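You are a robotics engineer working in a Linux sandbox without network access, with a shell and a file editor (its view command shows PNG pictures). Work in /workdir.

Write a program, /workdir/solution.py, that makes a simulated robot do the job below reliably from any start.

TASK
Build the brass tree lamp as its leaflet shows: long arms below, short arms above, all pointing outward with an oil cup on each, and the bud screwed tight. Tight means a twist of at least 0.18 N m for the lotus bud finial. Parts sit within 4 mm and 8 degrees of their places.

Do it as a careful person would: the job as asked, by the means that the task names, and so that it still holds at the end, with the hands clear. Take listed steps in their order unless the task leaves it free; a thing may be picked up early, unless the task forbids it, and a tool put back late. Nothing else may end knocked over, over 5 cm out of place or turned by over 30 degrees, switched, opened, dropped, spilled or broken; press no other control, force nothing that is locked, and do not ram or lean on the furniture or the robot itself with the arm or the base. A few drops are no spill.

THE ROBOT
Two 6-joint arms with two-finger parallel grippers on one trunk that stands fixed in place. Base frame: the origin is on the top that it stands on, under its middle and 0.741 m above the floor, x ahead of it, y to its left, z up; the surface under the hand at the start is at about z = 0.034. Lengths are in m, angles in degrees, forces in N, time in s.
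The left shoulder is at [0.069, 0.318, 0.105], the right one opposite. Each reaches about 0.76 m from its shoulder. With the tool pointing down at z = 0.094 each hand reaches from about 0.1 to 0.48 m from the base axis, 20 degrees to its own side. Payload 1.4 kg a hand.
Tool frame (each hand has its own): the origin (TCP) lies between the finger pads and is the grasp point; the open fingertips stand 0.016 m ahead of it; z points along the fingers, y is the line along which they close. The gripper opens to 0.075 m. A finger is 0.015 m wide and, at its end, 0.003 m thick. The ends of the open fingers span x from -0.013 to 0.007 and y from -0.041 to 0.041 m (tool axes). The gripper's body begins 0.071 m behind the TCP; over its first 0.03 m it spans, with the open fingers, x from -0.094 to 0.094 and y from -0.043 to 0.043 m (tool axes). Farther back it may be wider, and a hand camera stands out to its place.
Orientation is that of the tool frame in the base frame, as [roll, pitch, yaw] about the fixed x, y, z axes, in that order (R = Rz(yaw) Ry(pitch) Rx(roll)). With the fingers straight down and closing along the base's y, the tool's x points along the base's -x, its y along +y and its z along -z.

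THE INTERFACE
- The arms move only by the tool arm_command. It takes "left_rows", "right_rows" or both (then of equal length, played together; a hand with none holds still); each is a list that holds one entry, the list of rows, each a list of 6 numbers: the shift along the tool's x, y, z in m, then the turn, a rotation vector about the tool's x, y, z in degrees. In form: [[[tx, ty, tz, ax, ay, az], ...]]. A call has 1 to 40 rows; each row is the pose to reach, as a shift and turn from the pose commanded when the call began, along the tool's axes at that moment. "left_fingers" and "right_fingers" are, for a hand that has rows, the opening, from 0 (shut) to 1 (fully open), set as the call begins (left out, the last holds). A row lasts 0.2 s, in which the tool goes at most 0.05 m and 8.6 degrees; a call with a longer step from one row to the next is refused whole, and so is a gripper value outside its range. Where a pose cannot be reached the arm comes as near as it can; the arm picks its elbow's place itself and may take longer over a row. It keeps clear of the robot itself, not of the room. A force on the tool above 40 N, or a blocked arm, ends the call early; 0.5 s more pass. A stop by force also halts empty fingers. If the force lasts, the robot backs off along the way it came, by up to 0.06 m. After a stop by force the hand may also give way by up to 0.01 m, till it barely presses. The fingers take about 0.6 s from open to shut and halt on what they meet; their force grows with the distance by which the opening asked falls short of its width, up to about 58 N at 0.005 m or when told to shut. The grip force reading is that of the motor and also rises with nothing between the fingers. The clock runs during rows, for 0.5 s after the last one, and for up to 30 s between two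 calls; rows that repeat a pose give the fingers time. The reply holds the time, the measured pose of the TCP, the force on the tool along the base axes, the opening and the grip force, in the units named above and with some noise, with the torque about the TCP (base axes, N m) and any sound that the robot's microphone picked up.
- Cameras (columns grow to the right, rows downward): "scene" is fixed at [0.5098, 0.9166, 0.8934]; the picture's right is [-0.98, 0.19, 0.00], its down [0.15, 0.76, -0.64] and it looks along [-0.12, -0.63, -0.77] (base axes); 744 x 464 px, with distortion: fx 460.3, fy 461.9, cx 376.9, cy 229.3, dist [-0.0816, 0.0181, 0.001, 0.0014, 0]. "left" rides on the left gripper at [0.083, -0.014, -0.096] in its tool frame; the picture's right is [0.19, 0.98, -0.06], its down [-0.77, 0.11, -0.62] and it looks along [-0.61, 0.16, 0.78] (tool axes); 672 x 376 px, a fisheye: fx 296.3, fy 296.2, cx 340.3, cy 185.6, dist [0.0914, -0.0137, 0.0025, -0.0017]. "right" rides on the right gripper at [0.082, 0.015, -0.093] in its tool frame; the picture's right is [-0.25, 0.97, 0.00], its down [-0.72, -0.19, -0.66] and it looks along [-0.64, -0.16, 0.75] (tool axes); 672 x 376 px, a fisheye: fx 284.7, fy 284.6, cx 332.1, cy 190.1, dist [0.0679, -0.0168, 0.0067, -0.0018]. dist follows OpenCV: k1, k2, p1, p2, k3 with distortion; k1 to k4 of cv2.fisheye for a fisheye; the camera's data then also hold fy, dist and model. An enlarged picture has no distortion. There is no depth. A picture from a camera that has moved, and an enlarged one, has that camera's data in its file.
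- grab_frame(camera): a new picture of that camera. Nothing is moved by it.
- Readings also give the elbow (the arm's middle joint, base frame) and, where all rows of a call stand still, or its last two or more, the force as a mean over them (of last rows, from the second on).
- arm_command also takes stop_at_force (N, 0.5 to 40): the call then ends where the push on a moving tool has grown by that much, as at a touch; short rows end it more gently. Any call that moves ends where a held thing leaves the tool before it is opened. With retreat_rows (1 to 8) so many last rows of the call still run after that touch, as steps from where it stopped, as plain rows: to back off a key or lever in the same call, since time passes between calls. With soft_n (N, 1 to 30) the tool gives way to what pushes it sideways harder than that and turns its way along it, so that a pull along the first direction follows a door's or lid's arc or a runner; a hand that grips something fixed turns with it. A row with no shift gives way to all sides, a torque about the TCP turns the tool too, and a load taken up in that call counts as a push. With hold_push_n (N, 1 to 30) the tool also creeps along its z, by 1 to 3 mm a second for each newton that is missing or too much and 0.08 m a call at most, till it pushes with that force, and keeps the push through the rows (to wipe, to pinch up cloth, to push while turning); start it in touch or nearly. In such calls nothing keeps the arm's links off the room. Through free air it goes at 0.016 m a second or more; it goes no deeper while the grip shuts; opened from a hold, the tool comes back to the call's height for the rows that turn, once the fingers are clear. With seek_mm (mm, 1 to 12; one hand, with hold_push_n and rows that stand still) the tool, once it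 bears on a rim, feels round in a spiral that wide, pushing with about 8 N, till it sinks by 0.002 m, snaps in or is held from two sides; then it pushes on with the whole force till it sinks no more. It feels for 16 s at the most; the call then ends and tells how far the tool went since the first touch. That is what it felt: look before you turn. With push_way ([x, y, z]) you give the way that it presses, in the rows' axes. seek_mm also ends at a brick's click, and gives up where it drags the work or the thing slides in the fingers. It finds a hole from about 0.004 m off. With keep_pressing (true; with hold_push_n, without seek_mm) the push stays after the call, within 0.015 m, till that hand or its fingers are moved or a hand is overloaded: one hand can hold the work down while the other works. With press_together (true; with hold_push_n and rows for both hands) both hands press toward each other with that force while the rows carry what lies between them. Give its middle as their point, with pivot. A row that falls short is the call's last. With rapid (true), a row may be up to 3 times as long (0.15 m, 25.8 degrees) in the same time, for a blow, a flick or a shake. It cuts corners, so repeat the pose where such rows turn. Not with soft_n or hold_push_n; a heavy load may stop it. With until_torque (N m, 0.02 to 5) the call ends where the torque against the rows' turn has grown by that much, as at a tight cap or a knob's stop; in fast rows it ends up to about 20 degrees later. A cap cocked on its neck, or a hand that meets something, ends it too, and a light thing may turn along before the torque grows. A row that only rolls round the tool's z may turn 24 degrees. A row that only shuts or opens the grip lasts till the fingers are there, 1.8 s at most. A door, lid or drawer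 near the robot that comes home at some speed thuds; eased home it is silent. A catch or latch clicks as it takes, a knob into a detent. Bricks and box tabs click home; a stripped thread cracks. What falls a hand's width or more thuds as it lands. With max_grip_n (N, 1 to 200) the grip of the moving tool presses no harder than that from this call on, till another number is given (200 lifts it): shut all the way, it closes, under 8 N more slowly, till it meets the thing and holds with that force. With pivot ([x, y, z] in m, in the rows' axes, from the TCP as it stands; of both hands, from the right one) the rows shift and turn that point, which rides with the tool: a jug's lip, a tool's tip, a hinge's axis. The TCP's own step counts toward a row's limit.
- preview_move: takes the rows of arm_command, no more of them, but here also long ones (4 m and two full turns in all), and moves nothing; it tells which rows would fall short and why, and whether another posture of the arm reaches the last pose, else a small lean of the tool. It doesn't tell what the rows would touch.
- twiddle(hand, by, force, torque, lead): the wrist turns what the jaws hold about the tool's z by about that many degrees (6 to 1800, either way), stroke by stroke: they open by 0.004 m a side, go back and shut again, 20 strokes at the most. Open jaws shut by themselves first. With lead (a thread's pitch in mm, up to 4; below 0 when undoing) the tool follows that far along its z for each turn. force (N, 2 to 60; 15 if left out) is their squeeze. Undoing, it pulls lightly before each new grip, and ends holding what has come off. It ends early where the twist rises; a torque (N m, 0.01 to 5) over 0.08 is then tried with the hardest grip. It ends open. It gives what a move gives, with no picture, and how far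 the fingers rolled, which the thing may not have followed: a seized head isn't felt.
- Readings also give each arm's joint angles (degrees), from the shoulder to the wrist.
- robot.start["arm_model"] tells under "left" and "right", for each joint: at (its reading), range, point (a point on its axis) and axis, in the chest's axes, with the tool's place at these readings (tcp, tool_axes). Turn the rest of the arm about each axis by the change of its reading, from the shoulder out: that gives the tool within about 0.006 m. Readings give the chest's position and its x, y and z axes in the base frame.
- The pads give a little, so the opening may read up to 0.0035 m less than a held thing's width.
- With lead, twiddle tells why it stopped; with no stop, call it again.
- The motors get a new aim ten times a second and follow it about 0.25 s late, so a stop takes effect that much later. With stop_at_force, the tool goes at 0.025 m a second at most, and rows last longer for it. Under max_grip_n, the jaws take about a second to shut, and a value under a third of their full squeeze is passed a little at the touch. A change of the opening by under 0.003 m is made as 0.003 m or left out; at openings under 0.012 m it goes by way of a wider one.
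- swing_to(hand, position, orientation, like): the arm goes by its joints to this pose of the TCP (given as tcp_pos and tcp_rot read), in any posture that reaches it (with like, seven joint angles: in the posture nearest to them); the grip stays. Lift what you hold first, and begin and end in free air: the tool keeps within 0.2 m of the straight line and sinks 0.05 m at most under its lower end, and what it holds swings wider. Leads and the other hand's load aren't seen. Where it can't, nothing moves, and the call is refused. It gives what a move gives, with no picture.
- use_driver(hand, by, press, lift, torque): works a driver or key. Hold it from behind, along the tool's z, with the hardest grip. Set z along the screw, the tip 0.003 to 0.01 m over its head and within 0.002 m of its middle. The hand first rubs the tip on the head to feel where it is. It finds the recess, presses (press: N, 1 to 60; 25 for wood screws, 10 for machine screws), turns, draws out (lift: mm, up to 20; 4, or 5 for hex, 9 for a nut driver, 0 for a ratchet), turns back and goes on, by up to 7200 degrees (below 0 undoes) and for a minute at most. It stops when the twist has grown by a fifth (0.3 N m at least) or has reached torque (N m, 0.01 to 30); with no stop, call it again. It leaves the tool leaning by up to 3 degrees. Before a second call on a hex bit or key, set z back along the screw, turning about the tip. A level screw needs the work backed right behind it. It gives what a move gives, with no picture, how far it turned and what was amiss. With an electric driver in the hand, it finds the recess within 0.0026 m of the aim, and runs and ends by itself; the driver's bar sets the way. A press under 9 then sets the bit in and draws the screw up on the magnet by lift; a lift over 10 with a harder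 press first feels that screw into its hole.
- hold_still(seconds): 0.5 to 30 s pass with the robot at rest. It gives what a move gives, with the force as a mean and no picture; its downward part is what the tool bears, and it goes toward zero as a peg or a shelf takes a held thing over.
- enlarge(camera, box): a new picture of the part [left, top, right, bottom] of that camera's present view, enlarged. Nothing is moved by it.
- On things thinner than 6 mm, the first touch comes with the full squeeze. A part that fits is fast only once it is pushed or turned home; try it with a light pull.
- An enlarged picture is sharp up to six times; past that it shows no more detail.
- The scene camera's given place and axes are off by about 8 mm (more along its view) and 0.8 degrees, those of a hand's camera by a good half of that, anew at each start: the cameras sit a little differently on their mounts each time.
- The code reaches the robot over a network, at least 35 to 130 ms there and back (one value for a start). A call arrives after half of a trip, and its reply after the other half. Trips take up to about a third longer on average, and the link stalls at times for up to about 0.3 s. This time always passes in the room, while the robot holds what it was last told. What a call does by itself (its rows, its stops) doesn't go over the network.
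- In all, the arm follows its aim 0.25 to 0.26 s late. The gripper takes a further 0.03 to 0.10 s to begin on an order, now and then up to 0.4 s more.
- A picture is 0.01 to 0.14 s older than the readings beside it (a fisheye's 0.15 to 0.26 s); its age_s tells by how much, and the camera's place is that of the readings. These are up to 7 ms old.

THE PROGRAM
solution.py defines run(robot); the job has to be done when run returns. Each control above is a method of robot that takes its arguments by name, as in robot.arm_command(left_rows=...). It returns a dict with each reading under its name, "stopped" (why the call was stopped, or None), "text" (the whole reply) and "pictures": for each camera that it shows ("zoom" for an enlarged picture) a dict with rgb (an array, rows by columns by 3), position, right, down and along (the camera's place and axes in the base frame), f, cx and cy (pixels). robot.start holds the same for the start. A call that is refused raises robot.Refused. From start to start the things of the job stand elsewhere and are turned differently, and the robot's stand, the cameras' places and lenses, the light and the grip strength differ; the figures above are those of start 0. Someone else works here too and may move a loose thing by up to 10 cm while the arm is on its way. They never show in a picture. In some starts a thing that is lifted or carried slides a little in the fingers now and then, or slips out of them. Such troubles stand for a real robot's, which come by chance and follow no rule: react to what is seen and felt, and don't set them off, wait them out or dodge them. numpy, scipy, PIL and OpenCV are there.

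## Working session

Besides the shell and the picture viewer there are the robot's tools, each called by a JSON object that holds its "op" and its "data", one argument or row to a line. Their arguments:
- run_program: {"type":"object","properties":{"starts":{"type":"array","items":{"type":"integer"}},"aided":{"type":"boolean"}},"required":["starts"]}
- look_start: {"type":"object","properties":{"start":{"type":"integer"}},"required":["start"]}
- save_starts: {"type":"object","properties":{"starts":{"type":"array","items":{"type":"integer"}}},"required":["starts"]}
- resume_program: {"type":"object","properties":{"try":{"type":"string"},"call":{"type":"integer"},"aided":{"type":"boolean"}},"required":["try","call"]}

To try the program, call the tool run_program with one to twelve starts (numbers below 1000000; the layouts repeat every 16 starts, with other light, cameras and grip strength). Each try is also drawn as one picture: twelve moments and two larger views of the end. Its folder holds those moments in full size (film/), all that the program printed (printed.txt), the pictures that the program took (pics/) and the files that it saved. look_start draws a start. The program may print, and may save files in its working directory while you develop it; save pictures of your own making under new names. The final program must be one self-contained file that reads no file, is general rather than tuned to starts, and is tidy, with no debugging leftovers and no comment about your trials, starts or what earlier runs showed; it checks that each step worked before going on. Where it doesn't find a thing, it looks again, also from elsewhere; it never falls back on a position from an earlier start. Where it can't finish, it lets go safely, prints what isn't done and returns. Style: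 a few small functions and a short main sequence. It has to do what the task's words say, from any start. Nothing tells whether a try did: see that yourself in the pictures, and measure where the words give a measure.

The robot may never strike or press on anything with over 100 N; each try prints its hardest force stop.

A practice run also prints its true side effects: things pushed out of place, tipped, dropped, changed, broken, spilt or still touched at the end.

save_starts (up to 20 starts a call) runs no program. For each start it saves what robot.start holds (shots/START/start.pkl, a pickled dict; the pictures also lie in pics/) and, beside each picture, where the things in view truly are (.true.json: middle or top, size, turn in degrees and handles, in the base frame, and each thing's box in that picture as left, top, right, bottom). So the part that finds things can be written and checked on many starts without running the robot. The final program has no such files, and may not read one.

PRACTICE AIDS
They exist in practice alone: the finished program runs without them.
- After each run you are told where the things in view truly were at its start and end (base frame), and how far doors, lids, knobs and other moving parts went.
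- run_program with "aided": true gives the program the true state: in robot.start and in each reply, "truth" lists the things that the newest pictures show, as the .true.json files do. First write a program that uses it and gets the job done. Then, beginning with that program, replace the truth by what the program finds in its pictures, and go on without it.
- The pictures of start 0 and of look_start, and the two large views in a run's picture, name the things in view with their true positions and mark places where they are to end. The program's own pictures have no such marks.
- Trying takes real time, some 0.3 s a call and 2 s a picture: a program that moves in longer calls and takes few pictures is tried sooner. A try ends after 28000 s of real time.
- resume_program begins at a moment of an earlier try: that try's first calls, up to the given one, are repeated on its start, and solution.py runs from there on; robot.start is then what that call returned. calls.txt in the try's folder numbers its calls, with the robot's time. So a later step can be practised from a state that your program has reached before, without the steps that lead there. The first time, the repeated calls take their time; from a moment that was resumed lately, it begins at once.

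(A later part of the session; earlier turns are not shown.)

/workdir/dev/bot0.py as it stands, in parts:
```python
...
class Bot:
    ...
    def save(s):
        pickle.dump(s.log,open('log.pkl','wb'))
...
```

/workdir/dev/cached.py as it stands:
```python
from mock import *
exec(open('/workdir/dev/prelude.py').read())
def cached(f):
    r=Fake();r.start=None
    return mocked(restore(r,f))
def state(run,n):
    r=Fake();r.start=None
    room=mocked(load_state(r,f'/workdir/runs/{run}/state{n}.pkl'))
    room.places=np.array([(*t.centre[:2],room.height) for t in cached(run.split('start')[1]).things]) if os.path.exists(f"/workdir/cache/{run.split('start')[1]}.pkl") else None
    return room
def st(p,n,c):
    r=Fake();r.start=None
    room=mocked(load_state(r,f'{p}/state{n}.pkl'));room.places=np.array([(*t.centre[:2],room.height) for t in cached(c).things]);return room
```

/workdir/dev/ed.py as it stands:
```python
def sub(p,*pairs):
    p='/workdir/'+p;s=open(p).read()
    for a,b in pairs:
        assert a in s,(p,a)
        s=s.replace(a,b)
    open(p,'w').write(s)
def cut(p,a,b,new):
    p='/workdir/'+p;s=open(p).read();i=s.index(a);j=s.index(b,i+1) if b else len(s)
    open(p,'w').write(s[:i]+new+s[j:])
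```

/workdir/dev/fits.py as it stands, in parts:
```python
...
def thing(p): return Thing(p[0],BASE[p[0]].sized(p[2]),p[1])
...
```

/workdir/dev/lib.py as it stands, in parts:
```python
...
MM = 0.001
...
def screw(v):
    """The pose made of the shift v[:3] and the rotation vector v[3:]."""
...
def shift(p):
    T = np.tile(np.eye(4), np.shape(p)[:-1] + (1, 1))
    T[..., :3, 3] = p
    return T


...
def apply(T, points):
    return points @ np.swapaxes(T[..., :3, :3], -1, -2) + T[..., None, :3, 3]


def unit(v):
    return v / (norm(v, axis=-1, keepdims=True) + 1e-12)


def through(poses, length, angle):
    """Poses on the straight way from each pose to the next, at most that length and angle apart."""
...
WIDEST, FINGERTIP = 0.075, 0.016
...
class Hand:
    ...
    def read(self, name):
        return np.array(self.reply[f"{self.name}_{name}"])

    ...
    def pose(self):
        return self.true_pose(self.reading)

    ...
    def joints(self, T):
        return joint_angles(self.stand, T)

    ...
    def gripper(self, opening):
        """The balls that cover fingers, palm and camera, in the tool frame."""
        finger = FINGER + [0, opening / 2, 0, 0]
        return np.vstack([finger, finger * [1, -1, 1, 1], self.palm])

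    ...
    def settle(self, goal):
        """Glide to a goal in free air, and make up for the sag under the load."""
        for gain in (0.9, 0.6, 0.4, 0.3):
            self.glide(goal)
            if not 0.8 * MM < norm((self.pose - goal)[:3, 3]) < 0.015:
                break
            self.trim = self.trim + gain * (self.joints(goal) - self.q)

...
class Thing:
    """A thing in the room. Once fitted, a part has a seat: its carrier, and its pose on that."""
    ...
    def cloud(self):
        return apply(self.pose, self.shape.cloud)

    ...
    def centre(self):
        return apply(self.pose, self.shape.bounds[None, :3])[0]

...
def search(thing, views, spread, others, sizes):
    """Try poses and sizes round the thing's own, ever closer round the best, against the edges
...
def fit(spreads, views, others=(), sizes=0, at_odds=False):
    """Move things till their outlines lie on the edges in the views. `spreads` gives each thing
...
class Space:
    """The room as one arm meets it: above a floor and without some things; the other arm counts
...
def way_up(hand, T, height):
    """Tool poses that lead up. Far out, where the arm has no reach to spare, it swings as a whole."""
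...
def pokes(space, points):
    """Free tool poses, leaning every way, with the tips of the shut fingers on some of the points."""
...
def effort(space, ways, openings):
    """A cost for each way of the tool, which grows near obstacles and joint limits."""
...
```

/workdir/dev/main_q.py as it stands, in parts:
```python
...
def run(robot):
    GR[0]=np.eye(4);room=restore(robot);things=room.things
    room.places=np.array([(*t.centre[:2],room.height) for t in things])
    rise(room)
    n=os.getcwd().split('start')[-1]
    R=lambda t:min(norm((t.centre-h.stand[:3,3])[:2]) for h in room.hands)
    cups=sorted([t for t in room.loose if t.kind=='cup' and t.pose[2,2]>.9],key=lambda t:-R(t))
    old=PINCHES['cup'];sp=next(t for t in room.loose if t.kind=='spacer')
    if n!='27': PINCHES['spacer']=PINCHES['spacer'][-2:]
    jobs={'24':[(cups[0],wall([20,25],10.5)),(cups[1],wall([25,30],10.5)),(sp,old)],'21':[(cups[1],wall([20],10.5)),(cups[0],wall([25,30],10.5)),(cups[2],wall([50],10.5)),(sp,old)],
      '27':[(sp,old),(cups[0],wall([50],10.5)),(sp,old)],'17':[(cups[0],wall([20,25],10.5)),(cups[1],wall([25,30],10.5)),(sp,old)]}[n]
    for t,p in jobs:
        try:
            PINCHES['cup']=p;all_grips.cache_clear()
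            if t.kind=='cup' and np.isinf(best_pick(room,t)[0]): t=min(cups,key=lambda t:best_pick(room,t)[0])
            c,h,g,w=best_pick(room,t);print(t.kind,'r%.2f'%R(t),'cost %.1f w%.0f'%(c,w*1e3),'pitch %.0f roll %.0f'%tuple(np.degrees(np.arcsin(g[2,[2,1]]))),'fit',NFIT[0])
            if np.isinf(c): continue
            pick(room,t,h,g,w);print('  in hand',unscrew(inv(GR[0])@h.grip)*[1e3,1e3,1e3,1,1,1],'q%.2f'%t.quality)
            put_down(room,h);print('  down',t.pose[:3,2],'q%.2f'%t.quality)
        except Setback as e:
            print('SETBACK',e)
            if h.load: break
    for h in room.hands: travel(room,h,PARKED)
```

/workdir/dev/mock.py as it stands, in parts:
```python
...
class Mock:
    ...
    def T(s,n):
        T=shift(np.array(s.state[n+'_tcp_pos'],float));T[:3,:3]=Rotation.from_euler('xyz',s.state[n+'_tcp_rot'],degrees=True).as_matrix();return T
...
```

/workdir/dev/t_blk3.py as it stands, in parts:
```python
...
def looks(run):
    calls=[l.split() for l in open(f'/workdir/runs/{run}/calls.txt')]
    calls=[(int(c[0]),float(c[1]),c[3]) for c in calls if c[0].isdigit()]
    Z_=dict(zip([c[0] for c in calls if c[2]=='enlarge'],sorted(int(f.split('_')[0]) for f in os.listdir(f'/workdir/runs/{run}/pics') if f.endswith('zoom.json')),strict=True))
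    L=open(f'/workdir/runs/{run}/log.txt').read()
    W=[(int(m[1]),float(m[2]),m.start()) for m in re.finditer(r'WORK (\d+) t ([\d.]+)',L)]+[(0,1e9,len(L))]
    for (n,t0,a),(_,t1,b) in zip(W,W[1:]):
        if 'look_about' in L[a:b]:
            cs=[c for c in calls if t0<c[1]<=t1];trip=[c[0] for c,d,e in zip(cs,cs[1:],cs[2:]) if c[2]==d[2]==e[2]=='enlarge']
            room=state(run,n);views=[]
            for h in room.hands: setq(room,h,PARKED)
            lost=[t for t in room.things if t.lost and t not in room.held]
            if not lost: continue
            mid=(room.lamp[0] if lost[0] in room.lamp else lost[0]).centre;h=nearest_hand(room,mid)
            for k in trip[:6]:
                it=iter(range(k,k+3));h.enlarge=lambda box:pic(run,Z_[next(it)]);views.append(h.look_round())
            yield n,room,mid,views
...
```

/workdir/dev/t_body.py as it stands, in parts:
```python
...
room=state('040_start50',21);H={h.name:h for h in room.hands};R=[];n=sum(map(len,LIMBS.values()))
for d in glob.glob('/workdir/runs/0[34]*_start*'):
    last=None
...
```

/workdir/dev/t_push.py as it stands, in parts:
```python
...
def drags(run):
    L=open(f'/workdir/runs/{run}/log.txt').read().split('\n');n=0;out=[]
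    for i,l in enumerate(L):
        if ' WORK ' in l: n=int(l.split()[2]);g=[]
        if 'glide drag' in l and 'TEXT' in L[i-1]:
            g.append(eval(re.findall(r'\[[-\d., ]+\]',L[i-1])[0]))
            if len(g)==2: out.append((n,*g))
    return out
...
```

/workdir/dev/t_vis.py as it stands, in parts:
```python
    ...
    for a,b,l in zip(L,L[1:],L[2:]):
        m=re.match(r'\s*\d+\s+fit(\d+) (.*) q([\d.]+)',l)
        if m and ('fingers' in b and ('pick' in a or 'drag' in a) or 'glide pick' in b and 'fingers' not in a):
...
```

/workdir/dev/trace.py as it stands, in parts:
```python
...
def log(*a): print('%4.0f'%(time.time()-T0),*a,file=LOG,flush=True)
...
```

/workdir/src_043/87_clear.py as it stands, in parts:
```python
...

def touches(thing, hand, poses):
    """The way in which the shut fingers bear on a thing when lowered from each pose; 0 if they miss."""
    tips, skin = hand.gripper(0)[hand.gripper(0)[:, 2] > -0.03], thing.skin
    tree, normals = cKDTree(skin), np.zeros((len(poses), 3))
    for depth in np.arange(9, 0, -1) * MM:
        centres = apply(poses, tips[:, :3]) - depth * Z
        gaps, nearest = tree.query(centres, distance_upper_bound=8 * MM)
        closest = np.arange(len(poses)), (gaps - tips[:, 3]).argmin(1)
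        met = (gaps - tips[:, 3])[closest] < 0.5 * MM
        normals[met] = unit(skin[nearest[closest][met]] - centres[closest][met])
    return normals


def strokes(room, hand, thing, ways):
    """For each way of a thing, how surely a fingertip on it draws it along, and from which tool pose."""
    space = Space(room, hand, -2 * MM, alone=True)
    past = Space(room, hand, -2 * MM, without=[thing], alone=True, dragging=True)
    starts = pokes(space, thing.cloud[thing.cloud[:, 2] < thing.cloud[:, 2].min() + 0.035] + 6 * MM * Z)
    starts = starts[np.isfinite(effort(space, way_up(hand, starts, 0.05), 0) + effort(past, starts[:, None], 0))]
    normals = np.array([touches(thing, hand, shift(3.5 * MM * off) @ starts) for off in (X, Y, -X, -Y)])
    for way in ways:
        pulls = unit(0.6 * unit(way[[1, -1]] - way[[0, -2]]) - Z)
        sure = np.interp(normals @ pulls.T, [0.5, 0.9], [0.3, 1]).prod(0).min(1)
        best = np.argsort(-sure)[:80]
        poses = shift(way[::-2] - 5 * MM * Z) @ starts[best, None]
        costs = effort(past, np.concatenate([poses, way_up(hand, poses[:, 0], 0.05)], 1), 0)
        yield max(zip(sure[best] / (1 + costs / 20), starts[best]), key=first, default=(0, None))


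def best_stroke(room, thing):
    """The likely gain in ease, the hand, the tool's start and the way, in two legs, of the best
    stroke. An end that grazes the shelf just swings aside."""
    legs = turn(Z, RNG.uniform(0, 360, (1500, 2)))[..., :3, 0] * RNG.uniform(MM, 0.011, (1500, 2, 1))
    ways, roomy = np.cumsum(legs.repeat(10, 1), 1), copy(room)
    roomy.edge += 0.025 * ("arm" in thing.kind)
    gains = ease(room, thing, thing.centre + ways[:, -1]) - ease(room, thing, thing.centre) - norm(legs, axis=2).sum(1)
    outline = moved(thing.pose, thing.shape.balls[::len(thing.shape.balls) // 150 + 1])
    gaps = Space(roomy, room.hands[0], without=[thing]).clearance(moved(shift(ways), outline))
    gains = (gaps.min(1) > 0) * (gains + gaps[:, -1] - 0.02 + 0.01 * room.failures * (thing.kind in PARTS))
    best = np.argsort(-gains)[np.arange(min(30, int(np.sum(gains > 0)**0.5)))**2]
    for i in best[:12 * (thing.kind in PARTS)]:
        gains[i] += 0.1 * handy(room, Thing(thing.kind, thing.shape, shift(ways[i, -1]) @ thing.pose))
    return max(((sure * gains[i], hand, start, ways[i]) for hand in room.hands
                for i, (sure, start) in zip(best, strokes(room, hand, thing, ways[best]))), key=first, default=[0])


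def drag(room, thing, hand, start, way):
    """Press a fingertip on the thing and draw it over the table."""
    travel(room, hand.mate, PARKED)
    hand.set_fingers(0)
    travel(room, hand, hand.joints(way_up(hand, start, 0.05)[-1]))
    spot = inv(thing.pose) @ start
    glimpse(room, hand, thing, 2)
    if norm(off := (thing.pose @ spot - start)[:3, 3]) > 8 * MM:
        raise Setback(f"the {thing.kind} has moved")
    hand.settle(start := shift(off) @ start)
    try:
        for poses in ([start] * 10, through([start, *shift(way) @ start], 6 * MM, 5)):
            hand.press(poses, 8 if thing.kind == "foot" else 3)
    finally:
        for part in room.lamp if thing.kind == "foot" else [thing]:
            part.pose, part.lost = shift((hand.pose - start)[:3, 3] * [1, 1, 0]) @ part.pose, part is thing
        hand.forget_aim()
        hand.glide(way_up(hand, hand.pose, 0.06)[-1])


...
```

```bash
cd /workdir/dev && cat > t_drags.py <<'E'
from cached import *
import re,glob
np.set_printoptions(precision=0,suppress=True)
for P in sorted(glob.glob('/workdir/runs/0[34]*_start*')):
    if P.split('/')[-1]<sys.argv[1] or not os.path.exists(P+'/log.txt'): continue
    txt=open(P+'/log.txt').read()
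    for m in re.finditer(r'WORK (\d+) (.*?)(?=WORK |\Z)',txt,re.S):
        n,b=int(m[1]),m[2]
        d=re.search(r' drag (.*) (left|right)\n(.*)',b,re.S)
        if not d or 'glide drag' not in d[3]: continue
        try:
            f=re.findall(r'fit(\d+)',d[3])[-1];z=float(re.findall(r'glide settle.* z([-\d.]+)',d[3])[-1])
            pre,post,oth,vs=pickle.load(open(f'{P}/fit{f}.pkl','rb'))
            a=st(P,n+1,24);c=st(P,n+2,24)
        except Exception as e: print(P[-11:],n,'skip',repr(e)[:40]);continue
        h=a.hands[d[2]=='right'];T=vs[0]['pose']@inv(h.mount)
        t0=Thing(d[1],a.shapes[d[1]],post[0][0])
        t1=[t for t in a.things if t.lost and t.kind==d[1]][0]
        keep=[t for t in a.things if t.kind==d[1] and t is not t1]
        cand=[t for t in c.things if t.kind==d[1] and not t.seat and all(norm(t.centre-k.centre)>.02 for k in keep)]
        t2=cand and min(cand,key=lambda t:norm(t.centre-t1.centre))
        # the next work may have dragged again: take its first fit of that kind
        nb=re.search(r'WORK %d (.*?)(?=WORK |\Z)'%(n+1),txt,re.S)[1]
        g=re.search(r' (?:drag|pick) '+d[1]+r' .*?fit(\d+)',nb,re.S)
        if g:
            p=pickle.load(open(f'{P}/fit{g[1]}.pkl','rb'))[1][0][0];u=Thing(d[1],a.shapes[d[1]],p)
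            if all(norm(u.centre-k.centre)>.02 for k in keep): t2=u
        print(P[-11:],n,d[1],'r%.2f'%norm((T-h.stand)[:2,3]),'tip z %.0f'%(z-a.height*1e3+16*T[2,2]),'pitch %.0f'%np.degrees(np.arcsin(-T[2,2])),'end tip z %.0f'%((h.pose[2,3]-a.height)*1e3+16*T[2,2]-60-float(re.search(r'glide drag \[\s*\S+\s+\S+\s+([-\d.]+)',d[3])[1])),'tool',(t1.centre-t0.centre)[:2]*1e3,'part',t2 and (t2.centre-t0.centre)[:2]*1e3)
E
OMP_NUM_THREADS=1 timeout 550 python3 t_drags.py 038
```

```text
039_start35 2 foot r0.12 tip z 21 pitch 76 end tip z 4 tool [152. -54.] part [ 38. -41.]
039_start35 3 foot r0.12 tip z 26 pitch 63 end tip z 22 tool [132. -39.] part [ 59. -46.]
039_start35 4 foot r0.55 tip z 28 pitch 31 end tip z 26 tool [2. 7.] part [-0.  1.]
039_start35 5 foot r0.18 tip z 17 pitch 84 end tip z 14 tool [61.  8.] part [59. 12.]
039_start35 6 long arm r0.64 tip z 14 pitch 45 end tip z 4 tool [-148.   35.] part [-159.   24.]
039_start35 23 short arm r0.42 tip z 15 pitch 86 end tip z 0 tool [ 21. 154.] part [ 6. 25.]
039_start35 24 short arm r0.42 tip z 15 pitch 78 end tip z 11 tool [  1. 181.] part [  3. 180.]
039_start40 1 long arm r0.71 tip z 29 pitch 24 end tip z 27 tool [-71. 120.] part [2. 2.]
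039_start40 3 long arm r0.70 tip z 27 pitch 34 end tip z 2 tool [-94. -93.] part [7. 4.]
039_start40 5 long arm r0.73 tip z 23 pitch 28 end tip z 15 tool [-92. -53.] part [-107.  -48.]
039_start40 18 small cross r0.63 tip z 30 pitch 40 end tip z 23 tool [ -79. -108.] part [ -90. -106.]
039_start41 1 long arm r0.67 tip z 14 pitch 42 end tip z 3 tool [-72. 110.] part [ 5. 16.]
039_start41 2 long arm r0.69 tip z 25 pitch 32 end tip z 11 tool [-63. 115.] part [-85. 111.]
039_start41 32 short arm r0.14 tip z 24 pitch 63 end tip z 1 tool [ 64. 113.] part [52. 89.]
040_start38 1 foot r0.23 tip z 26 pitch 71 end tip z 30 tool [  66. -160.] part [  43. -103.]
040_start38 2 foot r0.22 tip z 33 pitch 43 end tip z 31 tool [ 44. -89.] part [  5. -68.]
040_start38 6 long arm r0.73 tip z 24 pitch 19 end tip z 17 tool [-60.  -8.] part [-50. -12.]
040_start38 7 long arm r0.69 tip z 20 pitch 33 end tip z 13 tool [-167.    4.] part [-173.   -3.]
040_start45 1 large cross r0.69 tip z 28 pitch 30 end tip z 24 tool [-155.   31.] part [-139.   26.]
040_start50 1 long arm r0.69 tip z 16 pitch 33 end tip z 8 tool [-85.  86.] part [-95.  80.]
040_start57 1 long arm r0.66 tip z 13 pitch 40 end tip z 6 tool [-66. 114.] part [-77. 114.]
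041_start46 24 cup r0.17 tip z 38 pitch 82 end tip z 1 tool [152. -84.] part [1. 1.]
041_start46 29 cup r0.44 tip z 38 pitch 86 end tip z 0 tool [ 161. -125.] part [ 96. -77.]
041_start47 1 long arm r0.68 tip z 15 pitch 39 end tip z 2 tool [-185.    3.] part [-29.  -2.]
041_start47 2 long arm r0.63 tip z 13 pitch 31 end tip z 12 tool [-188.   19.] part [-192.   17.]
041_start48 1 foot r0.25 tip z 25 pitch 70 end tip z 24 tool [ 44. -84.] part [ 45. -72.]
041_start48 3 long arm r0.67 tip z 18 pitch 37 end tip z 5 tool [-69. -25.] part [-83. -16.]
041_start54 1 foot r0.18 tip z 32 pitch 72 end tip z 27 tool [  54. -138.] part [ 62. -88.]
041_start54 2 foot r0.25 tip z 35 pitch 58 end tip z 33 tool [  27. -114.] part [  22. -108.]
041_start54 3 long arm r0.73 tip z 26 pitch 30 end tip z 2 tool [-153.   -1.] part [ 5. -2.]
041_start54 4 long arm r0.74 tip z 30 pitch 26 end tip z 18 tool [-86. -51.] part [-70. -65.]
041_start54 12 long arm r0.70 tip z 18 pitch 20 end tip z 11 tool [-159.   71.] part [-70.  55.]
042_start49 1 foot r0.19 tip z 23 pitch 66 end tip z 30 tool [ 76. -83.] part [ 40. -69.]
042_start49 2 foot r0.24 tip z 26 pitch 74 end tip z -0 tool [80. -8.] part [1. 1.]
042_start49 3 foot r0.20 tip z 19 pitch 63 end tip z 18 tool [ 48. -24.] part [ 28. -29.]
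042_start55 1 long arm r0.61 tip z 22 pitch 61 end tip z 1 tool [-193.  -47.] part [-128.  -45.]
042_start55 2 long arm r0.67 tip z 18 pitch 42 end tip z 0 tool [-69. -80.] part [2. 5.]
042_start55 5 long arm r0.67 tip z 19 pitch 43 end tip z 2 tool [-88. -99.] part [ 3. -2.]
042_start55 6 long arm r0.69 tip z 19 pitch 44 end tip z 7 tool [ -72. -100.] part [-83. -99.]
042_start74 1 short arm r0.63 tip z 17 pitch 53 end tip z 10 tool [-60. 106.] part [-67.  95.]
043_start51 1 foot r0.14 tip z 21 pitch 63 end tip z 14 tool [110. -82.] part [112. -46.]
043_start51 3 long arm r0.63 tip z 14 pitch 43 end tip z 1 tool [-163.   26.] part [-66.  -4.]
043_start56 4 long arm r0.71 tip z 21 pitch 37 end tip z 4 tool [-62. -78.] part [4. 2.]
043_start56 5 long arm r0.71 tip z 24 pitch 30 end tip z 8 tool [-99. 137.] part [13. -3.]
043_start56 7 foot r0.32 tip z 27 pitch 58 end tip z 32 tool [ -0. -79.] part [-14. -53.]
043_start56 8 long arm r0.72 tip z 31 pitch 30 end tip z 0 tool [-114.  -55.] part []
043_start62 14 spacer r0.56 tip z 38 pitch 34 end tip z -0 tool [  15. -134.] part [-2.  0.]
043_start62 15 spacer r0.55 tip z 41 pitch 32 end tip z -1 tool [  -0. -125.] part [-2.  1.]
043_start62 16 spacer r0.11 tip z 40 pitch 54 end tip z 4 tool [  47. -107.] part [6. 4.]
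043_start62 17 spacer r0.56 tip z 38 pitch 25 end tip z 1 tool [  14. -132.] part [-4.  1.]
043_start62 18 spacer r0.11 tip z 40 pitch 52 end tip z 11 tool [14. 20.] part [ 3. 17.]
043_start62 21 small cross r0.18 tip z 29 pitch 49 end tip z 22 tool [  9. 148.] part [  2. 137.]
043_start73 1 long arm r0.67 tip z 17 pitch 34 end tip z 2 tool [-80. 119.] part [ 2. 48.]
043_start73 2 long arm r0.68 tip z 18 pitch 42 end tip z 12 tool [-118.   79.] part [-119.   76.]
043_start73 26 cup r0.42 tip z 35 pitch 38 end tip z 3 tool [-53.  69.] part [-29.  41.]
043_start73 30 cup r0.44 tip z 39 pitch 33 end tip z 35 tool [-11.  80.] part [-10.  76.]
043_start86 1 foot r0.21 tip z 34 pitch 51 end tip z 35 tool [  67. -134.] part [  45. -117.]
043_start86 2 foot r0.21 tip z 24 pitch 74 end tip z 22 tool [ 18. -98.] part [ 34. -77.]
043_start86 3 long arm r0.74 tip z 25 pitch 18 end tip z 17 tool [-54. -46.] part [-47. -53.]
043_start86 4 long arm r0.71 tip z 18 pitch 37 end tip z 0 tool [-134.   49.] part [ 6. -0.]
043_start86 5 long arm r0.71 tip z 17 pitch 32 end tip z 10 tool [-100.   29.] part [-108.   25.]
```

```bash
cd /workdir && python3 - <<E
from PIL import Image
ims=[Image.open(f'runs/043_start56/film/{n}.png').convert('RGB') for n in ['04_255s','05_362s','06_540s','07_761s']]
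print(ims[0].size)
W=Image.new('RGB',(1200,900))
for i,im in enumerate(ims):
    k=im.size[0]/640
    W.paste(im.crop([int(v*k) for v in (150,170,370,335)]).resize((600,450),Image.LANCZOS),(i%2*600,i//2*450))
W.save('view/m.png')
E
cd dev && python3 - <<E
import shutil;shutil.copy('/workdir/view/m.png','/workdir/view/a.png')
E
python3 fits.py 043_start56 37 41 49 -full
```

```text
(640, 400)
```

View /workdir/view/a.png

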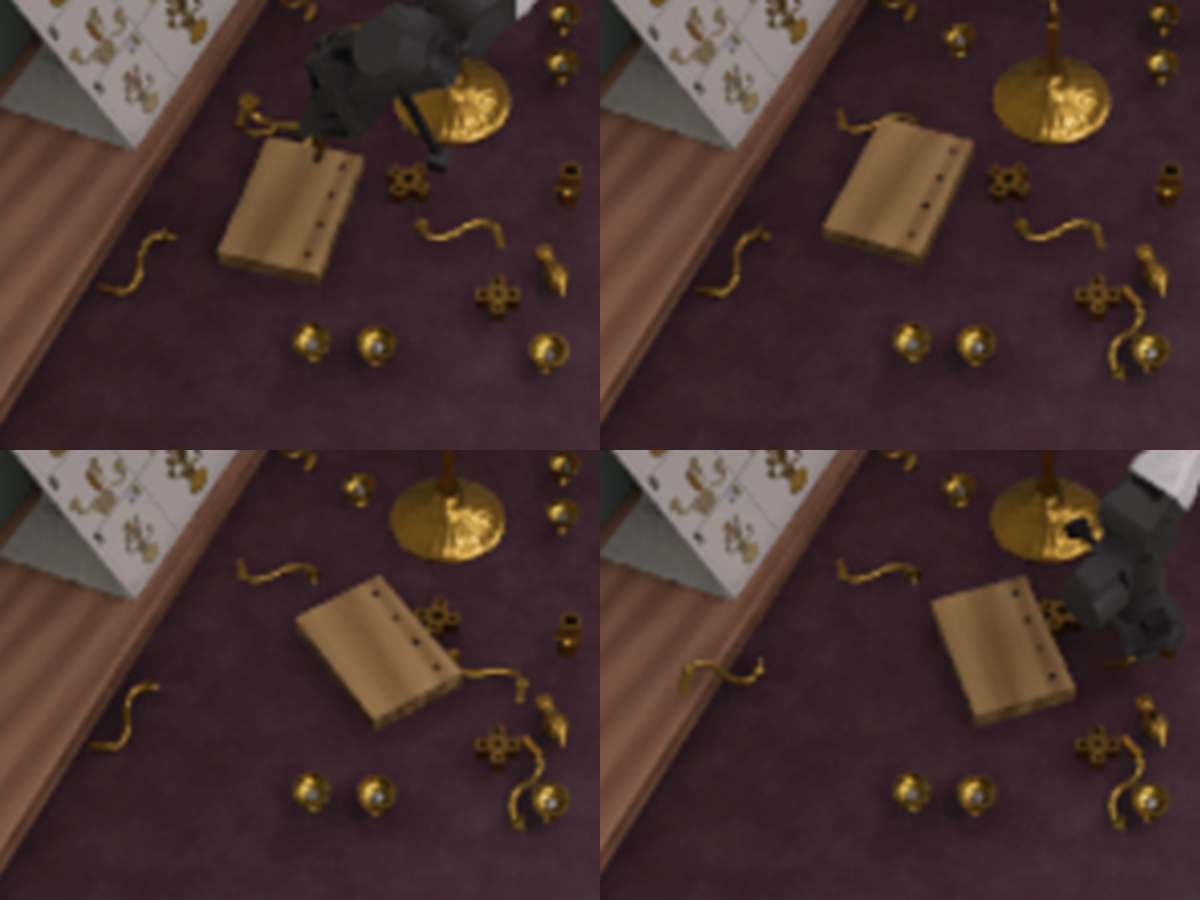

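View /workdir/view/m.png

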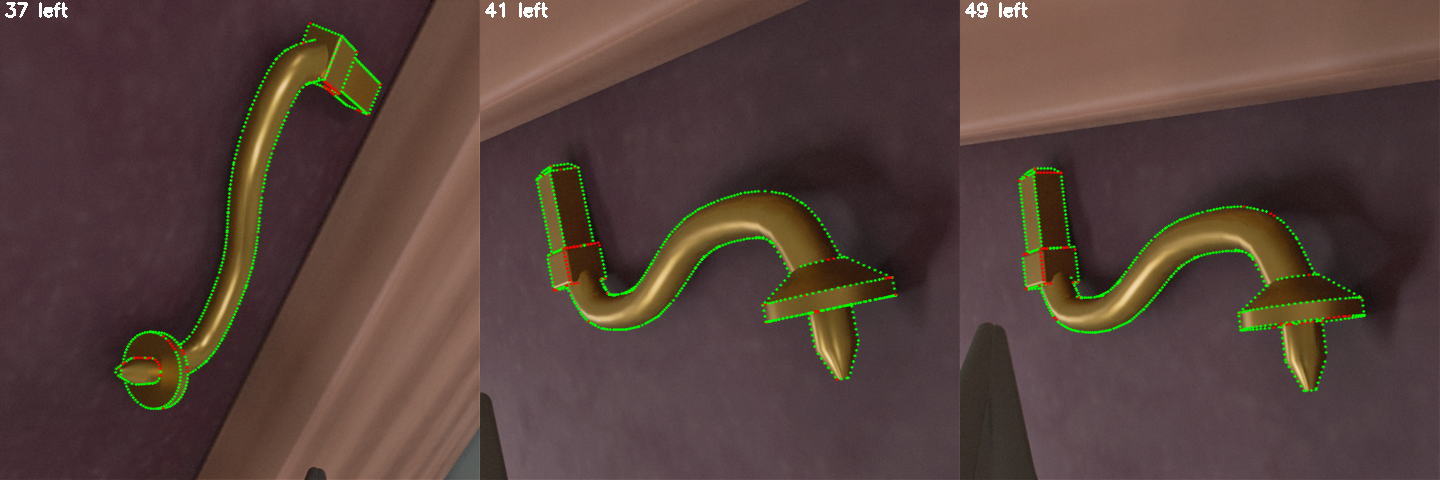

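```bash
cd /workdir && cat src/50_shapes.py | sed -n 1,140p; sed -n 1,60p src/55_fit.py
```

```text
# ---------------------------------------------------------------- shapes, as rings of points in mm

def loft(outline, profile):
    """The outline, scaled and raised as each (scale, height) of the profile says."""
    return np.array([np.c_[np.multiply(outline, k), np.full(len(outline), z)] for k, z in profile])


def polygon(count, angle=0):
    return turn(Z, angle + np.arange(count) * 360 / count)[:, :2, 0]


ROUND, SQUARE = polygon(28), polygon(4, 45) / np.sqrt(2)


def slab(length, width, height, rounding):
    corners = [c * [length - 2 * rounding, width - 2 * rounding] + rounding * polygon(16, 90 * i)[:5]
               for i, c in enumerate(SQUARE)]
    return loft(np.vstack(corners), [(1, 0), (1, height)])


def bends(*way):
    return CubicSpline(np.linspace(0, 1, len(way)), [(x, 0, z) for x, z in way])


LONG_ARM = bends((0.5, 6), (5.9, 14.9), (13.9, 18.2), (30.3, 18), (46, 11.1), (59.3, 7.5), (75.6, 8.8),
                 (83.6, 14.1), (88, 23))
SHORT_ARM = bends((0.5, 6), (5.1, 13), (11, 18), (19.2, 18.4), (25.8, 13.8), (33.9, 8), (44.5, 8.2),
                  (50.5, 12.3), (54, 23))


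def refine(rows, step):
    """More rows between the given ones, so that no point moves more than a step between two."""
    return np.concatenate([np.linspace(a, b, int(norm(b - a, axis=-1).max() / step) + 2)
                           for a, b in zip(rows, rows[1:])])


def faces(rings):
    """Outward normals of a loft's sides, and the normals of its rings."""
    after = np.roll(rings, -1, 1)
    sides = unit(np.cross(after[1:] - rings[:-1], rings[1:] - after[:-1]))
    lids = unit(np.cross(rings, after).sum(1))
    return sides, lids * np.sign(lids[0] @ (rings[1] - rings[0]).mean(0))


class Shape:
    """A body made of lofts. `drawn` lofts only add edges; `filling` ones only add volume."""

    def __init__(self, lofts, drawn=(), filling=()):
        self.size, self.solids, edges, skin = 1, [], [], []
        for rings in (MM * rings for rings in [*lofts, *drawn]):
            sides, lids = faces(rings)
            capped = np.concatenate([0 * sides[:1] - lids[0], sides, 0 * sides[:1] + lids[-1]])
            edges += [np.stack([rings, np.roll(rings, -1, 1), capped[:-1], capped[1:]], 2),
                      np.stack([rings[:-1], rings[1:], np.roll(sides, 1, 1), sides], 2)]
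        self.edges = np.concatenate([e.reshape(-1, 4, 3) for e in edges])
        for rings in (MM * rings for rings in [*lofts, *filling]):
            (sides, lids), centres = faces(rings), rings.mean(1, keepdims=True)
            normals = np.concatenate([sides, -lids[:-1, None], lids[1:, None]], 1)
            anchors = np.concatenate([rings[:-1], centres[:-1], centres[1:]], 1)
            self.solids.append((normals, (normals * anchors).sum(-1)))
            closed = refine(np.concatenate([0 * rings[:1] + centres[0], rings,
                                            0 * rings[:1] + centres[-1]]), 1.5 * MM).swapaxes(0, 1)
            skin.append(refine(np.concatenate([closed, closed[:1]]), 1.5 * MM).reshape(-1, 3))
        self.skin = thin(np.vstack(skin), 1.5 * MM)
        self.cloud = thin(self.skin, 2 * MM if np.ptp(self.skin) < 0.15 else 3 * MM)
        middle = (self.skin.min(0) + self.skin.max(0)) / 2
        self.bounds = np.r_[middle, norm(self.skin - middle, axis=1).max()]
        self.hull = thin(self.skin[ConvexHull(self.skin).vertices], 3 * MM)
        self.balls = np.insert(thin(self.skin, 9 * MM), 3, 2 * MM, axis=1)

    def sized(self, factor):
        shape = copy(self)
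        for name in ("size", "skin", "cloud", "bounds", "hull", "balls"):
            setattr(shape, name, getattr(self, name) * factor)
        shape.edges = self.edges * np.array([factor, factor, 1, 1])[:, None]
        shape.solids = [(normals, offsets * factor) for normals, offsets in self.solids]
        return shape

    def hides(self, points, eye):
        """Whether the body lies between each point and the eye."""
        hidden = np.zeros(len(points), bool)
        for normals, offsets in self.solids:
            depth, rate = offsets[..., None] - 0.2 * MM - normals @ points.T, normals @ (eye - points).T
            way = depth / (rate + 1e-15)
            enter, leave = np.where(rate < 0, way, 0).max(1), np.where(rate < 0, 1, way).min(1)
            hidden |= (enter < leave).any(0)
        return hidden

    def outline(self, eye, step):
        """Points a step apart on the edges that show to an eye, the ways square to those edges
        and to the line of sight, and which of the points lie on the silhouette."""
        a, b, left, right = self.edges.swapaxes(0, 1)
        seen = [(normal * (eye - a)).sum(1) > 0 for normal in (left, right)]
        rim = seen[0] != seen[1]
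        lengths = norm(b - a, axis=1) * (rim | seen[0] & ((left * right).sum(1) < 0.8))
        marks = np.arange(step / 2, lengths.sum() - step / 4, step)
        i = np.searchsorted(np.cumsum(lengths), marks)
        points = b[i] + (a - b)[i] * ((np.cumsum(lengths)[i] - marks) / lengths[i])[:, None]
        return points, unit((b - a)[i]), rim[i]


def cross_shape(length, hub, bore, socket):
    height, half, tip = 22, 8.2, length / 2
    lobe = np.vstack([[(hub / 2, -half)], [tip - 2, 2 - half] + 2 * polygon(16, -90)[:5]])
    lobe = np.vstack([lobe, lobe[::-1] * [1, -1], [(hub / 2, hub / 2)]])
    quarters = turn(Z, [0, 90, 180, 270])[:, :2, :2]
    holes = [bore * SQUARE] + [8.5 * SQUARE + socket * R[:, 0] for R in quarters]
    outlines = [np.vstack([lobe @ R.T for R in quarters])] + [hole[::-1] for hole in holes]
    return Shape([], [loft(outline, [(1, 0), (1, height)]) for outline in outlines],
                 [slab(length, 2 * half, height, 2), slab(2 * half, length, height, 2),
                  loft(SQUARE, [(hub, 0), (hub, height)])])


def arm_shape(curve):
    tube = [curve(t) + 4.2 * polygon(16) @ [Y, np.cross(unit(curve(t, 1)), Y)] for t in np.linspace(0, 1, 25)]
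    pin = loft(ROUND, [(4, 20), (10.5, 25), (10.5, 28), (3.5, 28), (3.5, 34.4), (1, 40)])
    return Shape([loft(SQUARE, [(5, -21), (8, -19.5), (8, 0), (10, 0), (10, 9)]), np.array(tube),
                  pin + curve(1) * X])


def make_shapes():
    half = [(12.4, 0), (12.4, 3), (11.3, 7.7), (11.3, 20), (11.7, 21), (16.1, 25.5), (16.9, 29.5)]
    return {
        "foot": Shape([
            loft(polygon(64), [(75.5, -0.5), (75.5, 6.7), (66.1, 11.6), (48.4, 20.8), (20, 30.7)]),
            loft(ROUND, [(20, 31), (13, 39), (21, 48), (19, 51.3), (12, 57), (16, 63), (16, 66)]),
            loft(SQUARE, [(12, 66), (12, 142.9), (8, 145.0)]),
            loft(polygon(4) / np.sqrt(2), [(8, 144), (8, 167.7), (5.7, 168.9)]),
            loft(ROUND, [(2.9, 168), (2.9, 182.3), (2, 184)])]),
        "large cross": cross_shape(54.5, 21.8, 12.8, 19),
        "small cross": cross_shape(50, 17.0, 8.8, 16.8),
        "long arm": arm_shape(LONG_ARM),
        "short arm": arm_shape(SHORT_ARM),
        "cup": Shape([loft(ROUND, [(11.5, 0), (11.5, 2), (8, 6), (8, 12), (15, 16), (19.5, 22),
                                   (20.0, 28.9), (21.3, 31)])],
                     [loft(ROUND[::-1], [(18, 24), (18.5, 31)])]),
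        "spacer": Shape([loft(ROUND, half + [(r, 59 - z) for r, z in half[-2::-1]])],
                        [loft(8.5 * ROUND[::-1], [(1, 0), (1, 59)])]),
        "bud": Shape([loft(ROUND, [(10.3, 0), (10.4, 15), (8.4, 15.5), (7.4, 23.6), (10.5, 28),
                                   (15.1, 36), (15.5, 45.3), (11.7, 55.2), (4.8, 65.4), (1.4, 73.3)])],
# ---------------------------------------------------------------- fitting shapes to pictures

class Thing:
    """A thing in the room. Once fitted, a part has a seat: its carrier, and its pose on that."""

    def __init__(self, kind, shape, pose, seat=None):
        self.kind, self.shape, self.pose, self.seat = kind, shape, pose, seat
        self.quality, self.lost, self.handy = 0.0, False, False

    @property
    def skin(self):
        return apply(self.pose, self.shape.skin)

    @property
    def cloud(self):
        return apply(self.pose, self.shape.cloud)

    @property
    def centre(self):
        return apply(self.pose, self.shape.bounds[None, :3])[0]

    def hides(self, points, eye):
        local = apply(inv(self.pose), np.vstack([eye, points]))
        near = behind(self.shape.bounds[None], local[1:], local[0])
        if near.any():
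            near[near] = self.shape.hides(local[1:][near], local[0])
        return near

    def outline(self, view, others):
        """What the view should show of the thing's edges: points, directions, silhouette flags."""
        eye = apply(inv(self.pose), view.eye[None])[0]
        step = max(0.6 * MM, 3 * norm(eye) / view.f, self.shape.bounds[3] / 60)
        points, ways, rim = self.shape.outline(eye, step)
        keep = view.shows(apply(self.pose, points), dict.fromkeys([self, *others]))
        return points[keep], ways[keep], rim[keep]


def behind(spheres, points, eye):
    """Whether any of the spheres meets the line from each point to the eye."""
    rays, centres = points - eye, spheres[:, :3] - eye
    length = norm(rays, axis=1)
    along = centres @ rays.T / length
    stop = np.clip(along, 0, length)
    return ((centres**2).sum(1)[:, None] - 2 * stop * along + stop**2 < spheres[:, 3:]**2).any(0)


def on_screen(view, pose, points, ways):
    """Pixels of edge points, and the unit normals of the edges there."""
    pixels = view.project(apply(pose, points))
    along = view.project(apply(pose, points + 0.1 * MM * ways)) - pixels
    return pixels, unit(along[:, ::-1] * [1, -1])


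def search(thing, views, spread, others, sizes):
    """Try poses and sizes round the thing's own, ever closer round the best, against the edges
    and the brass."""
    start, shape, best = thing.pose, thing.shape, np.zeros((1, len(spread) + 1))
    reach = max(norm(apply(screw(spread), shape.balls[:, :3]) - shape.balls[:, :3], axis=2).max(),
                sizes * np.abs(shape.balls).max())
    for share in (1, 0.5, 0.25, 0.12, 0.06):
```

```bash
cd /workdir && cat src/10_geometry.py; cat src/75_sight.py; cat dev/ed.py
```

```text
"""Builds the brass tree lamp. Lengths are in metres and angles in degrees, unless noted."""
from collections import Counter, namedtuple
from contextlib import suppress
from copy import copy
from functools import cache, cached_property
from itertools import combinations, product
from operator import itemgetter

import cv2
import numpy as np
from numpy.linalg import inv, norm
from scipy import ndimage, sparse
from scipy.interpolate import CubicSpline
from scipy.linalg import block_diag
from scipy.sparse.csgraph import dijkstra
from scipy.spatial import ConvexHull, cKDTree
from scipy.spatial.distance import cdist
from scipy.spatial.transform import Rotation

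X, Y, Z = np.eye(3)
MM = 0.001
RNG = np.random.default_rng(0)
first = itemgetter(0)


class Setback(Exception):
    """A step did not work out; it may be tried again from a fresh look."""


# ---------------------------------------------------------------- poses (4 x 4, any batch shape)

def screw(v):
    """The pose made of the shift v[:3] and the rotation vector v[3:]."""
    v = np.asarray(v, float)
    T = shift(v[..., :3])
    R = Rotation.from_rotvec(v[..., 3:].reshape(-1, 3), degrees=True).as_matrix()
    T[..., :3, :3] = R.reshape(v.shape[:-1] + (3, 3))
    return T


def unscrew(T):
    v = Rotation.from_matrix(T[..., :3, :3].reshape(-1, 3, 3)).as_rotvec(degrees=True)
    return np.concatenate([T[..., :3, 3], v.reshape(T.shape[:-2] + (3,))], -1)


def shift(p):
    T = np.tile(np.eye(4), np.shape(p)[:-1] + (1, 1))
    T[..., :3, 3] = p
    return T


def turn(axis, angle):
    a = np.radians(angle)[..., None, None]
    K = np.zeros((4, 4))
    K[:3, :3] = np.cross(np.eye(3), axis)
    return np.eye(4) + np.sin(a) * K + (1 - np.cos(a)) * (K @ K)


def any_way(points):
    """Poses at the points, turned at random."""
    return screw(np.c_[points, Rotation.random(len(points), RNG).as_rotvec(degrees=True)])


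def apply(T, points):
    return points @ np.swapaxes(T[..., :3, :3], -1, -2) + T[..., None, :3, 3]


def unit(v):
    return v / (norm(v, axis=-1, keepdims=True) + 1e-12)


def through(poses, length, angle):
    """Poses on the straight way from each pose to the next, at most that length and angle apart."""
    steps = []
    for A, B in zip(poses, poses[1:]):
        move = unscrew(inv(A) @ B)
        count = int(max(norm(move[:3]) / length, norm(move[3:]) / angle)) + 1
        steps += [*A @ screw(np.outer(np.arange(1, count + 1) / count, move))]
    return np.array(steps)


def grid(*axes):
    return np.stack(np.meshgrid(*axes, indexing="ij"), -1)


def thin(points, step):
    """One of the points for each cube of that size."""
    return points[np.unique(np.round(points / step) @ [1, 1e4, 1e8], return_index=True)[1]]
# ---------------------------------------------------------------- closer looks

def vantage(room, hand, points, others=(), mate_at=()):
    """Joint angles from which the hand's camera sees the points best, from another side than the
    other eyes, and which leave the other arm room for its postures. The last may hide the points."""
    middle = points.mean(0)
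    targets = RNG.uniform([-1, -0.5, 1], [1, -0.1, 1], (40000, 3)) * RNG.uniform(0.15, 0.35, (40000, 1))
    q = hand.joints(any_way(middle + 0 * targets) @ shift(-targets) @ inv(hand.mount))
    q = np.vstack([hand.q, q[hand.slack(q) > 4], RNG.uniform(*0.9 * LIMITS, (1000, 6))])
    cameras = hand.tool(q) @ hand.mount
    rays = cameras[:, :3, 3] - middle
    x, y, z = -(rays[:, None] @ cameras[:, :3, :3])[:, 0].T
    worth = (np.abs(x) < z) & (np.abs(y + 0.3 * z) < 0.2 * z) & (rays[:, 2] > 0.3 * z) & (z > 0.15)
    worth = (worth + 1e-3) / (0.1 + norm(rays, axis=1)) / (400 + np.abs(q - hand.q).max(1))
    for eye in others:
        worth *= norm(np.cross(unit(rays), unit(eye - middle)), axis=1).clip(0, 0.9)
    space, best = Space(room, hand, room.cruise, alone=True, mate_at=mate_at), (0, None)
    screens = [moved(t.pose, t.shape.balls * [1, 1, 1, 2]) for t in room.things]
    screens = np.vstack(screens + [hand.mate.body(at, hand.mate.opening) for at in mate_at[-1:]])
    screens = screens[(cdist(screens[:, :3], points).min(1) > 0.012) | (screens[:, 3] > 5 * MM)]
    for some in np.array_split(np.argsort(-worth), 40):
        some = some[worth[some] > best[0]]
        for i in some[space.gap(q[some]) > 0.018]:
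            shown = 0.05 + np.mean(~behind(screens, points, cameras[i, :3, 3]))
            best = max(best, (worth[i] * shown**3, i), key=first)
    if not best[0]:
        raise Setback(f"the {hand.name} camera finds no place to look from")
    return q[best[1]]


def in_fingers(hand):
    """The moves by which a held thing may be off."""
    return leeway(hand.grip @ shift(0.01 * Z), 1.2 * MM, 0.5 * MM, 1.2 * MM, 3, 4, 3)


def spots(thing):
    return apply(thing.pose, thing.shape.balls[:, :3])


def sight(room, hands, spreads, points=None):
    """Look at the points, or else at the first thing, and place the things there anew."""
    points = spots(next(iter(spreads))) if points is None else points
    place_anew(room, [hand.look(points) for hand in hands], spreads)


def glimpse(room, hand, thing, doubt):
    """Look where a thing lies on the table, unless it is hidden from the hand's camera."""
    view = hand.look(spots(thing))
    if view.shows(spots(thing), set(room.things) - {thing}).mean() > 0.15:
        place_anew(room, [view], {thing: level(thing, doubt * MM, doubt, 0.3 * doubt * MM, 0.5)})


def place_anew(room, views, spreads):
    """Fit the things to the views, searching ever more widely; one that does not fit is lost."""
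    things = list(spreads)
    before, results = [thing.pose for thing in things], []
    for wider in (1, 2, 3, 4, 6, 6):
        fit({thing: wider * spreads[thing] for thing in things}, views, room.things, at_odds=len(views) > 1)
        qualities = [thing.quality for thing in things]
        results.append((np.mean(qualities) - 0.01 * wider, qualities, [thing.pose for thing in things]))
        for thing, pose in zip(things, before):
            thing.pose = pose
        if min(qualities) > 0.7:
            break
    _, qualities, poses = max(results, key=first)
    for thing, quality in zip(things, qualities):
        thing.lost = quality < 0.42
        if thing.lost:
            raise Setback(f"the {thing.kind} is not where it should be")
    for thing, pose in zip(things, poses):
        thing.pose = pose
    for hand in room.hands:
        if hand.load in things:
            hand.grip = inv(hand.load.pose) @ hand.pose
def sub(p,*pairs):
    p='/workdir/'+p;s=open(p).read()
    for a,b in pairs:
        assert a in s,(p,a)
        s=s.replace(a,b)
    open(p,'w').write(s)
def cut(p,a,b,new):
    p='/workdir/'+p;s=open(p).read();i=s.index(a);j=s.index(b,i+1) if b else len(s)
    open(p,'w').write(s[:i]+new+s[j:])
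```

```bash
cd /workdir/dev && python3 - <<'E'
from ed import *
cut('src/87_clear.py','def touches(','def best_stroke(','''def touches(thing, hand, poses):
    """The way in which the shut fingers bear on a thing when lowered from each pose; 0 if they miss
    it, or meet an arm's dish, which would tip it up."""
    tips, skin = hand.gripper(0)[hand.gripper(0)[:, 2] > -0.03], thing.skin
    firm = thing.shape.skin[:, 2:] < (0.023 if "arm" in thing.kind else 1)
    tree, normals = cKDTree(skin), np.zeros((len(poses), 3))
    for depth in np.arange(9, 0, -1) * MM:
        centres = apply(poses, tips[:, :3]) - depth * Z
        gaps, nearest = tree.query(centres, distance_upper_bound=8 * MM)
        closest = np.arange(len(poses)), (gaps - tips[:, 3]).argmin(1)
        met = (gaps - tips[:, 3])[closest] < 0.5 * MM
        normals[met] = unit(skin[nearest[closest][met]] - centres[closest][met]) * firm[nearest[closest][met]]
    return normals


def raked(hand, starts, way):
    """Tool poses along a way. As they come nearer, the fingers rear up about their tips."""
    tips = starts[..., None, :, :] @ shift(FINGERTIP * Z)
    nearer = (way * unit((hand.stand - tips)[..., :3, 3])).sum(-1, keepdims=True).clip(0, 0.1)
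    rearing = 350 * nearer * np.cross(tips[..., 2, :3], Z)
    return shift(way) @ tips @ screw(np.concatenate([0 * rearing, rearing], -1)) @ shift(-FINGERTIP * Z)


def strokes(room, hand, thing, ways):
    """For each way of a thing, how surely a fingertip on it draws it along, and from which tool pose.
    The arm has to pass all else even if the fingertip slips off and down to the table."""
    space = Space(room, hand, -2 * MM, alone=True)
    past = Space(room, hand, -0.05, without=[thing], alone=True, dragging=True)
    starts = pokes(space, thing.cloud[thing.cloud[:, 2] < thing.cloud[:, 2].min() + 0.035] + 6 * MM * Z)
    sunk = shift(np.outer(2 * MM - space.gaps(hand.joints(starts), 0)[:, 1], Z)) @ starts
    free = np.isfinite(effort(space, way_up(hand, starts, 0.05), 0) + effort(past, sunk[:, None], 0))
    starts, sunk = starts[free], sunk[free]
    normals = np.array([touches(thing, hand, shift(3.5 * MM * off) @ starts) for off in (X, Y, -X, -Y)])
    for way in ways:
        pulls = unit(0.6 * unit(way[[1, -1]] - way[[0, -2]]) - Z)
        sure = np.interp(normals @ pulls.T, [0.5, 0.9], [0.3, 1]).prod(0).min(1)
        best = np.argsort(-sure)[:80]
        poses = raked(hand, sunk[best], way[::-2])
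        costs = effort(past, np.concatenate([poses, way_up(hand, poses[:, 0], 0.05)], 1), 0)
        yield max(zip(sure[best] / (1 + costs / 20), starts[best]), key=first, default=(0, None))


''')
sub('src/87_clear.py',("through([start, *shift(way) @ start], 6 * MM, 5)","through([start, *raked(hand, start, way)], 6 * MM, 5)"))
E
cd /workdir && python3 build.py lib && cd dev && cat > t_dr7.py <<'E'
from cached import *
cases=[('043_start56',4,'long arm'),('043_start56',5,'long arm'),('043_start56',7,'long arm'),('039_start40',3,'long arm'),('043_start86',3,'long arm'),('041_start54',3,'long arm'),('040_start38',6,'long arm'),('042_start55',5,'long arm')]
for run,n,kind in cases[int(sys.argv[1])::2]:
    room=st('/workdir/runs/'+run,n,24)
    lost=[t for t in room.things if t.lost]
    import re
    b=re.search(r'WORK %d (.*?)(?=WORK |\Z)'%n,open(f'/workdir/runs/{run}/log.txt').read(),re.S)[1]
    nx=st('/workdir/runs/'+run,n+1,24)
    g=re.search(r' drag '+kind+r' .*?fit(\d+)',b,re.S)
    if g:
        room=nx;t=[t for t in room.things if t.lost][0];t.pose=pickle.load(open(f'/workdir/runs/{run}/fit{g[1]}.pkl','rb'))[1][0][0]
    else: t=max(room.loose,key=lambda t:t.centre[0])
    for k in range(3):
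        t0=time.time();s=best_stroke(room,t)
        if s[0]>0:
            h,S,w=s[1:];tip=S@shift(FINGERTIP*Z)
            N=np.array([touches(t,h,shift(3.5*MM*o)@S[None]) for o in (X,Y,-X,-Y)]);p=unit(0.6*unit(w[[1,-1]]-w[[0,-2]])-Z)
            print(run,n,'%.4f'%s[0],'sure %.2f'%np.interp(N@p.T,[.5,.9],[.3,1]).prod(0).min(1)[0],'tip',((inv(t.pose)@tip)[:3,3]*1e3).round(0),'pitch %.0f'%np.degrees(np.arcsin(-S[2,2])),'way',(w[9,:2]*1e3).round(0),(w[-1,:2]*1e3).round(0),h.joints(S).round(0),'%.0fs'%(time.time()-t0))
        else: print(run,n,'none','%.0fs'%(time.time()-t0))
E
export OMP_NUM_THREADS=1; (timeout 500 python3 t_dr7.py 0 > /tmp/a0 2>&1 &  timeout 500 python3 t_dr7.py 1 > /tmp/a1 2>&1; wait); cat /tmp/a0 /tmp/a1
```

```text
043_start56 4 none 6s
043_start56 4 none 6s
043_start56 4 none 6s
043_start56 7 none 5s
043_start56 7 none 5s
043_start56 7 none 5s
043_start86 3 0.0018 sure 0.01 tip [98. 11. 29.] pitch 21 way [-72. -34.] [-156.  -33.] [  8.  68. -35. -11. -19.  77.] 8s
043_start86 3 0.0022 sure 0.01 tip [84. 14. 25.] pitch 22 way [-96. -43.] [-194.    0.] [  8.  70. -43.  -4. -16.  74.] 7s
043_start86 3 0.0219 sure 0.09 tip [41. 10. 15.] pitch 23 way [-96. -27.] [-202.  -40.] [  7.  83. -63.   3.  -0.  93.] 8s
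040_start38 6 0.0752 sure 0.38 tip [41.  9. 12.] pitch 23 way [-66. -14.] [-128.  -46.] [  7.  85. -67.   4.  -0.  95.] 9s
040_start38 6 0.0021 sure 0.01 tip [87. 16. 29.] pitch 21 way [-92. -41.] [-180.  -29.] [ 12.  73. -49.   2. -34.  79.] 8s
040_start38 6 0.0217 sure 0.15 tip [31. 10. 19.] pitch 23 way [-33. -25.] [-96. -37.] [  7.  84. -65.   3.   2.  94.] 8s
043_start56 5 none 6s
043_start56 5 none 5s
043_start56 5 0.0006 sure 0.01 tip [90. 16. 29.] pitch 29 way [-65.  10.] [-65.  -0.] [  6.  70. -50.  14. -30.  72.] 6s
039_start40 3 none 6s
039_start40 3 none 6s
039_start40 3 none 6s
041_start54 3 0.0018 sure 0.01 tip [90.  9. 33.] pitch 33 way [-72. -34.] [-156.  -33.] [  7.  72. -51.  13.  15. -95.] 7s
041_start54 3 0.0022 sure 0.01 tip [95. 13. 29.] pitch 23 way [-96. -43.] [-194.    0.] [  8.  69. -40.  -4. -17.  69.] 8s
041_start54 3 0.0023 sure 0.01 tip [43.  8. 18.] pitch 23 way [-96. -27.] [-202.  -40.] [  8.  79. -52.  -3.  -7. 103.] 8s
042_start55 5 0.0800 sure 0.66 tip [47.  8. 14.] pitch 45 way [-5. -9.] [-63. -95.] [ -2.  63. -43.  25.   6. -87.] 12s
042_start55 5 0.0762 sure 0.58 tip [61.  8. 11.] pitch 48 way [ -4. -10.] [-64. -81.] [ -5.  62. -41.  28.  -6.  94.] 11s
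042_start55 5 0.0482 sure 0.36 tip [50. 10. 10.] pitch 48 way [-11. -26.] [-65. -73.] [ -3.  63. -45.  31. -15. 100.] 12s
```

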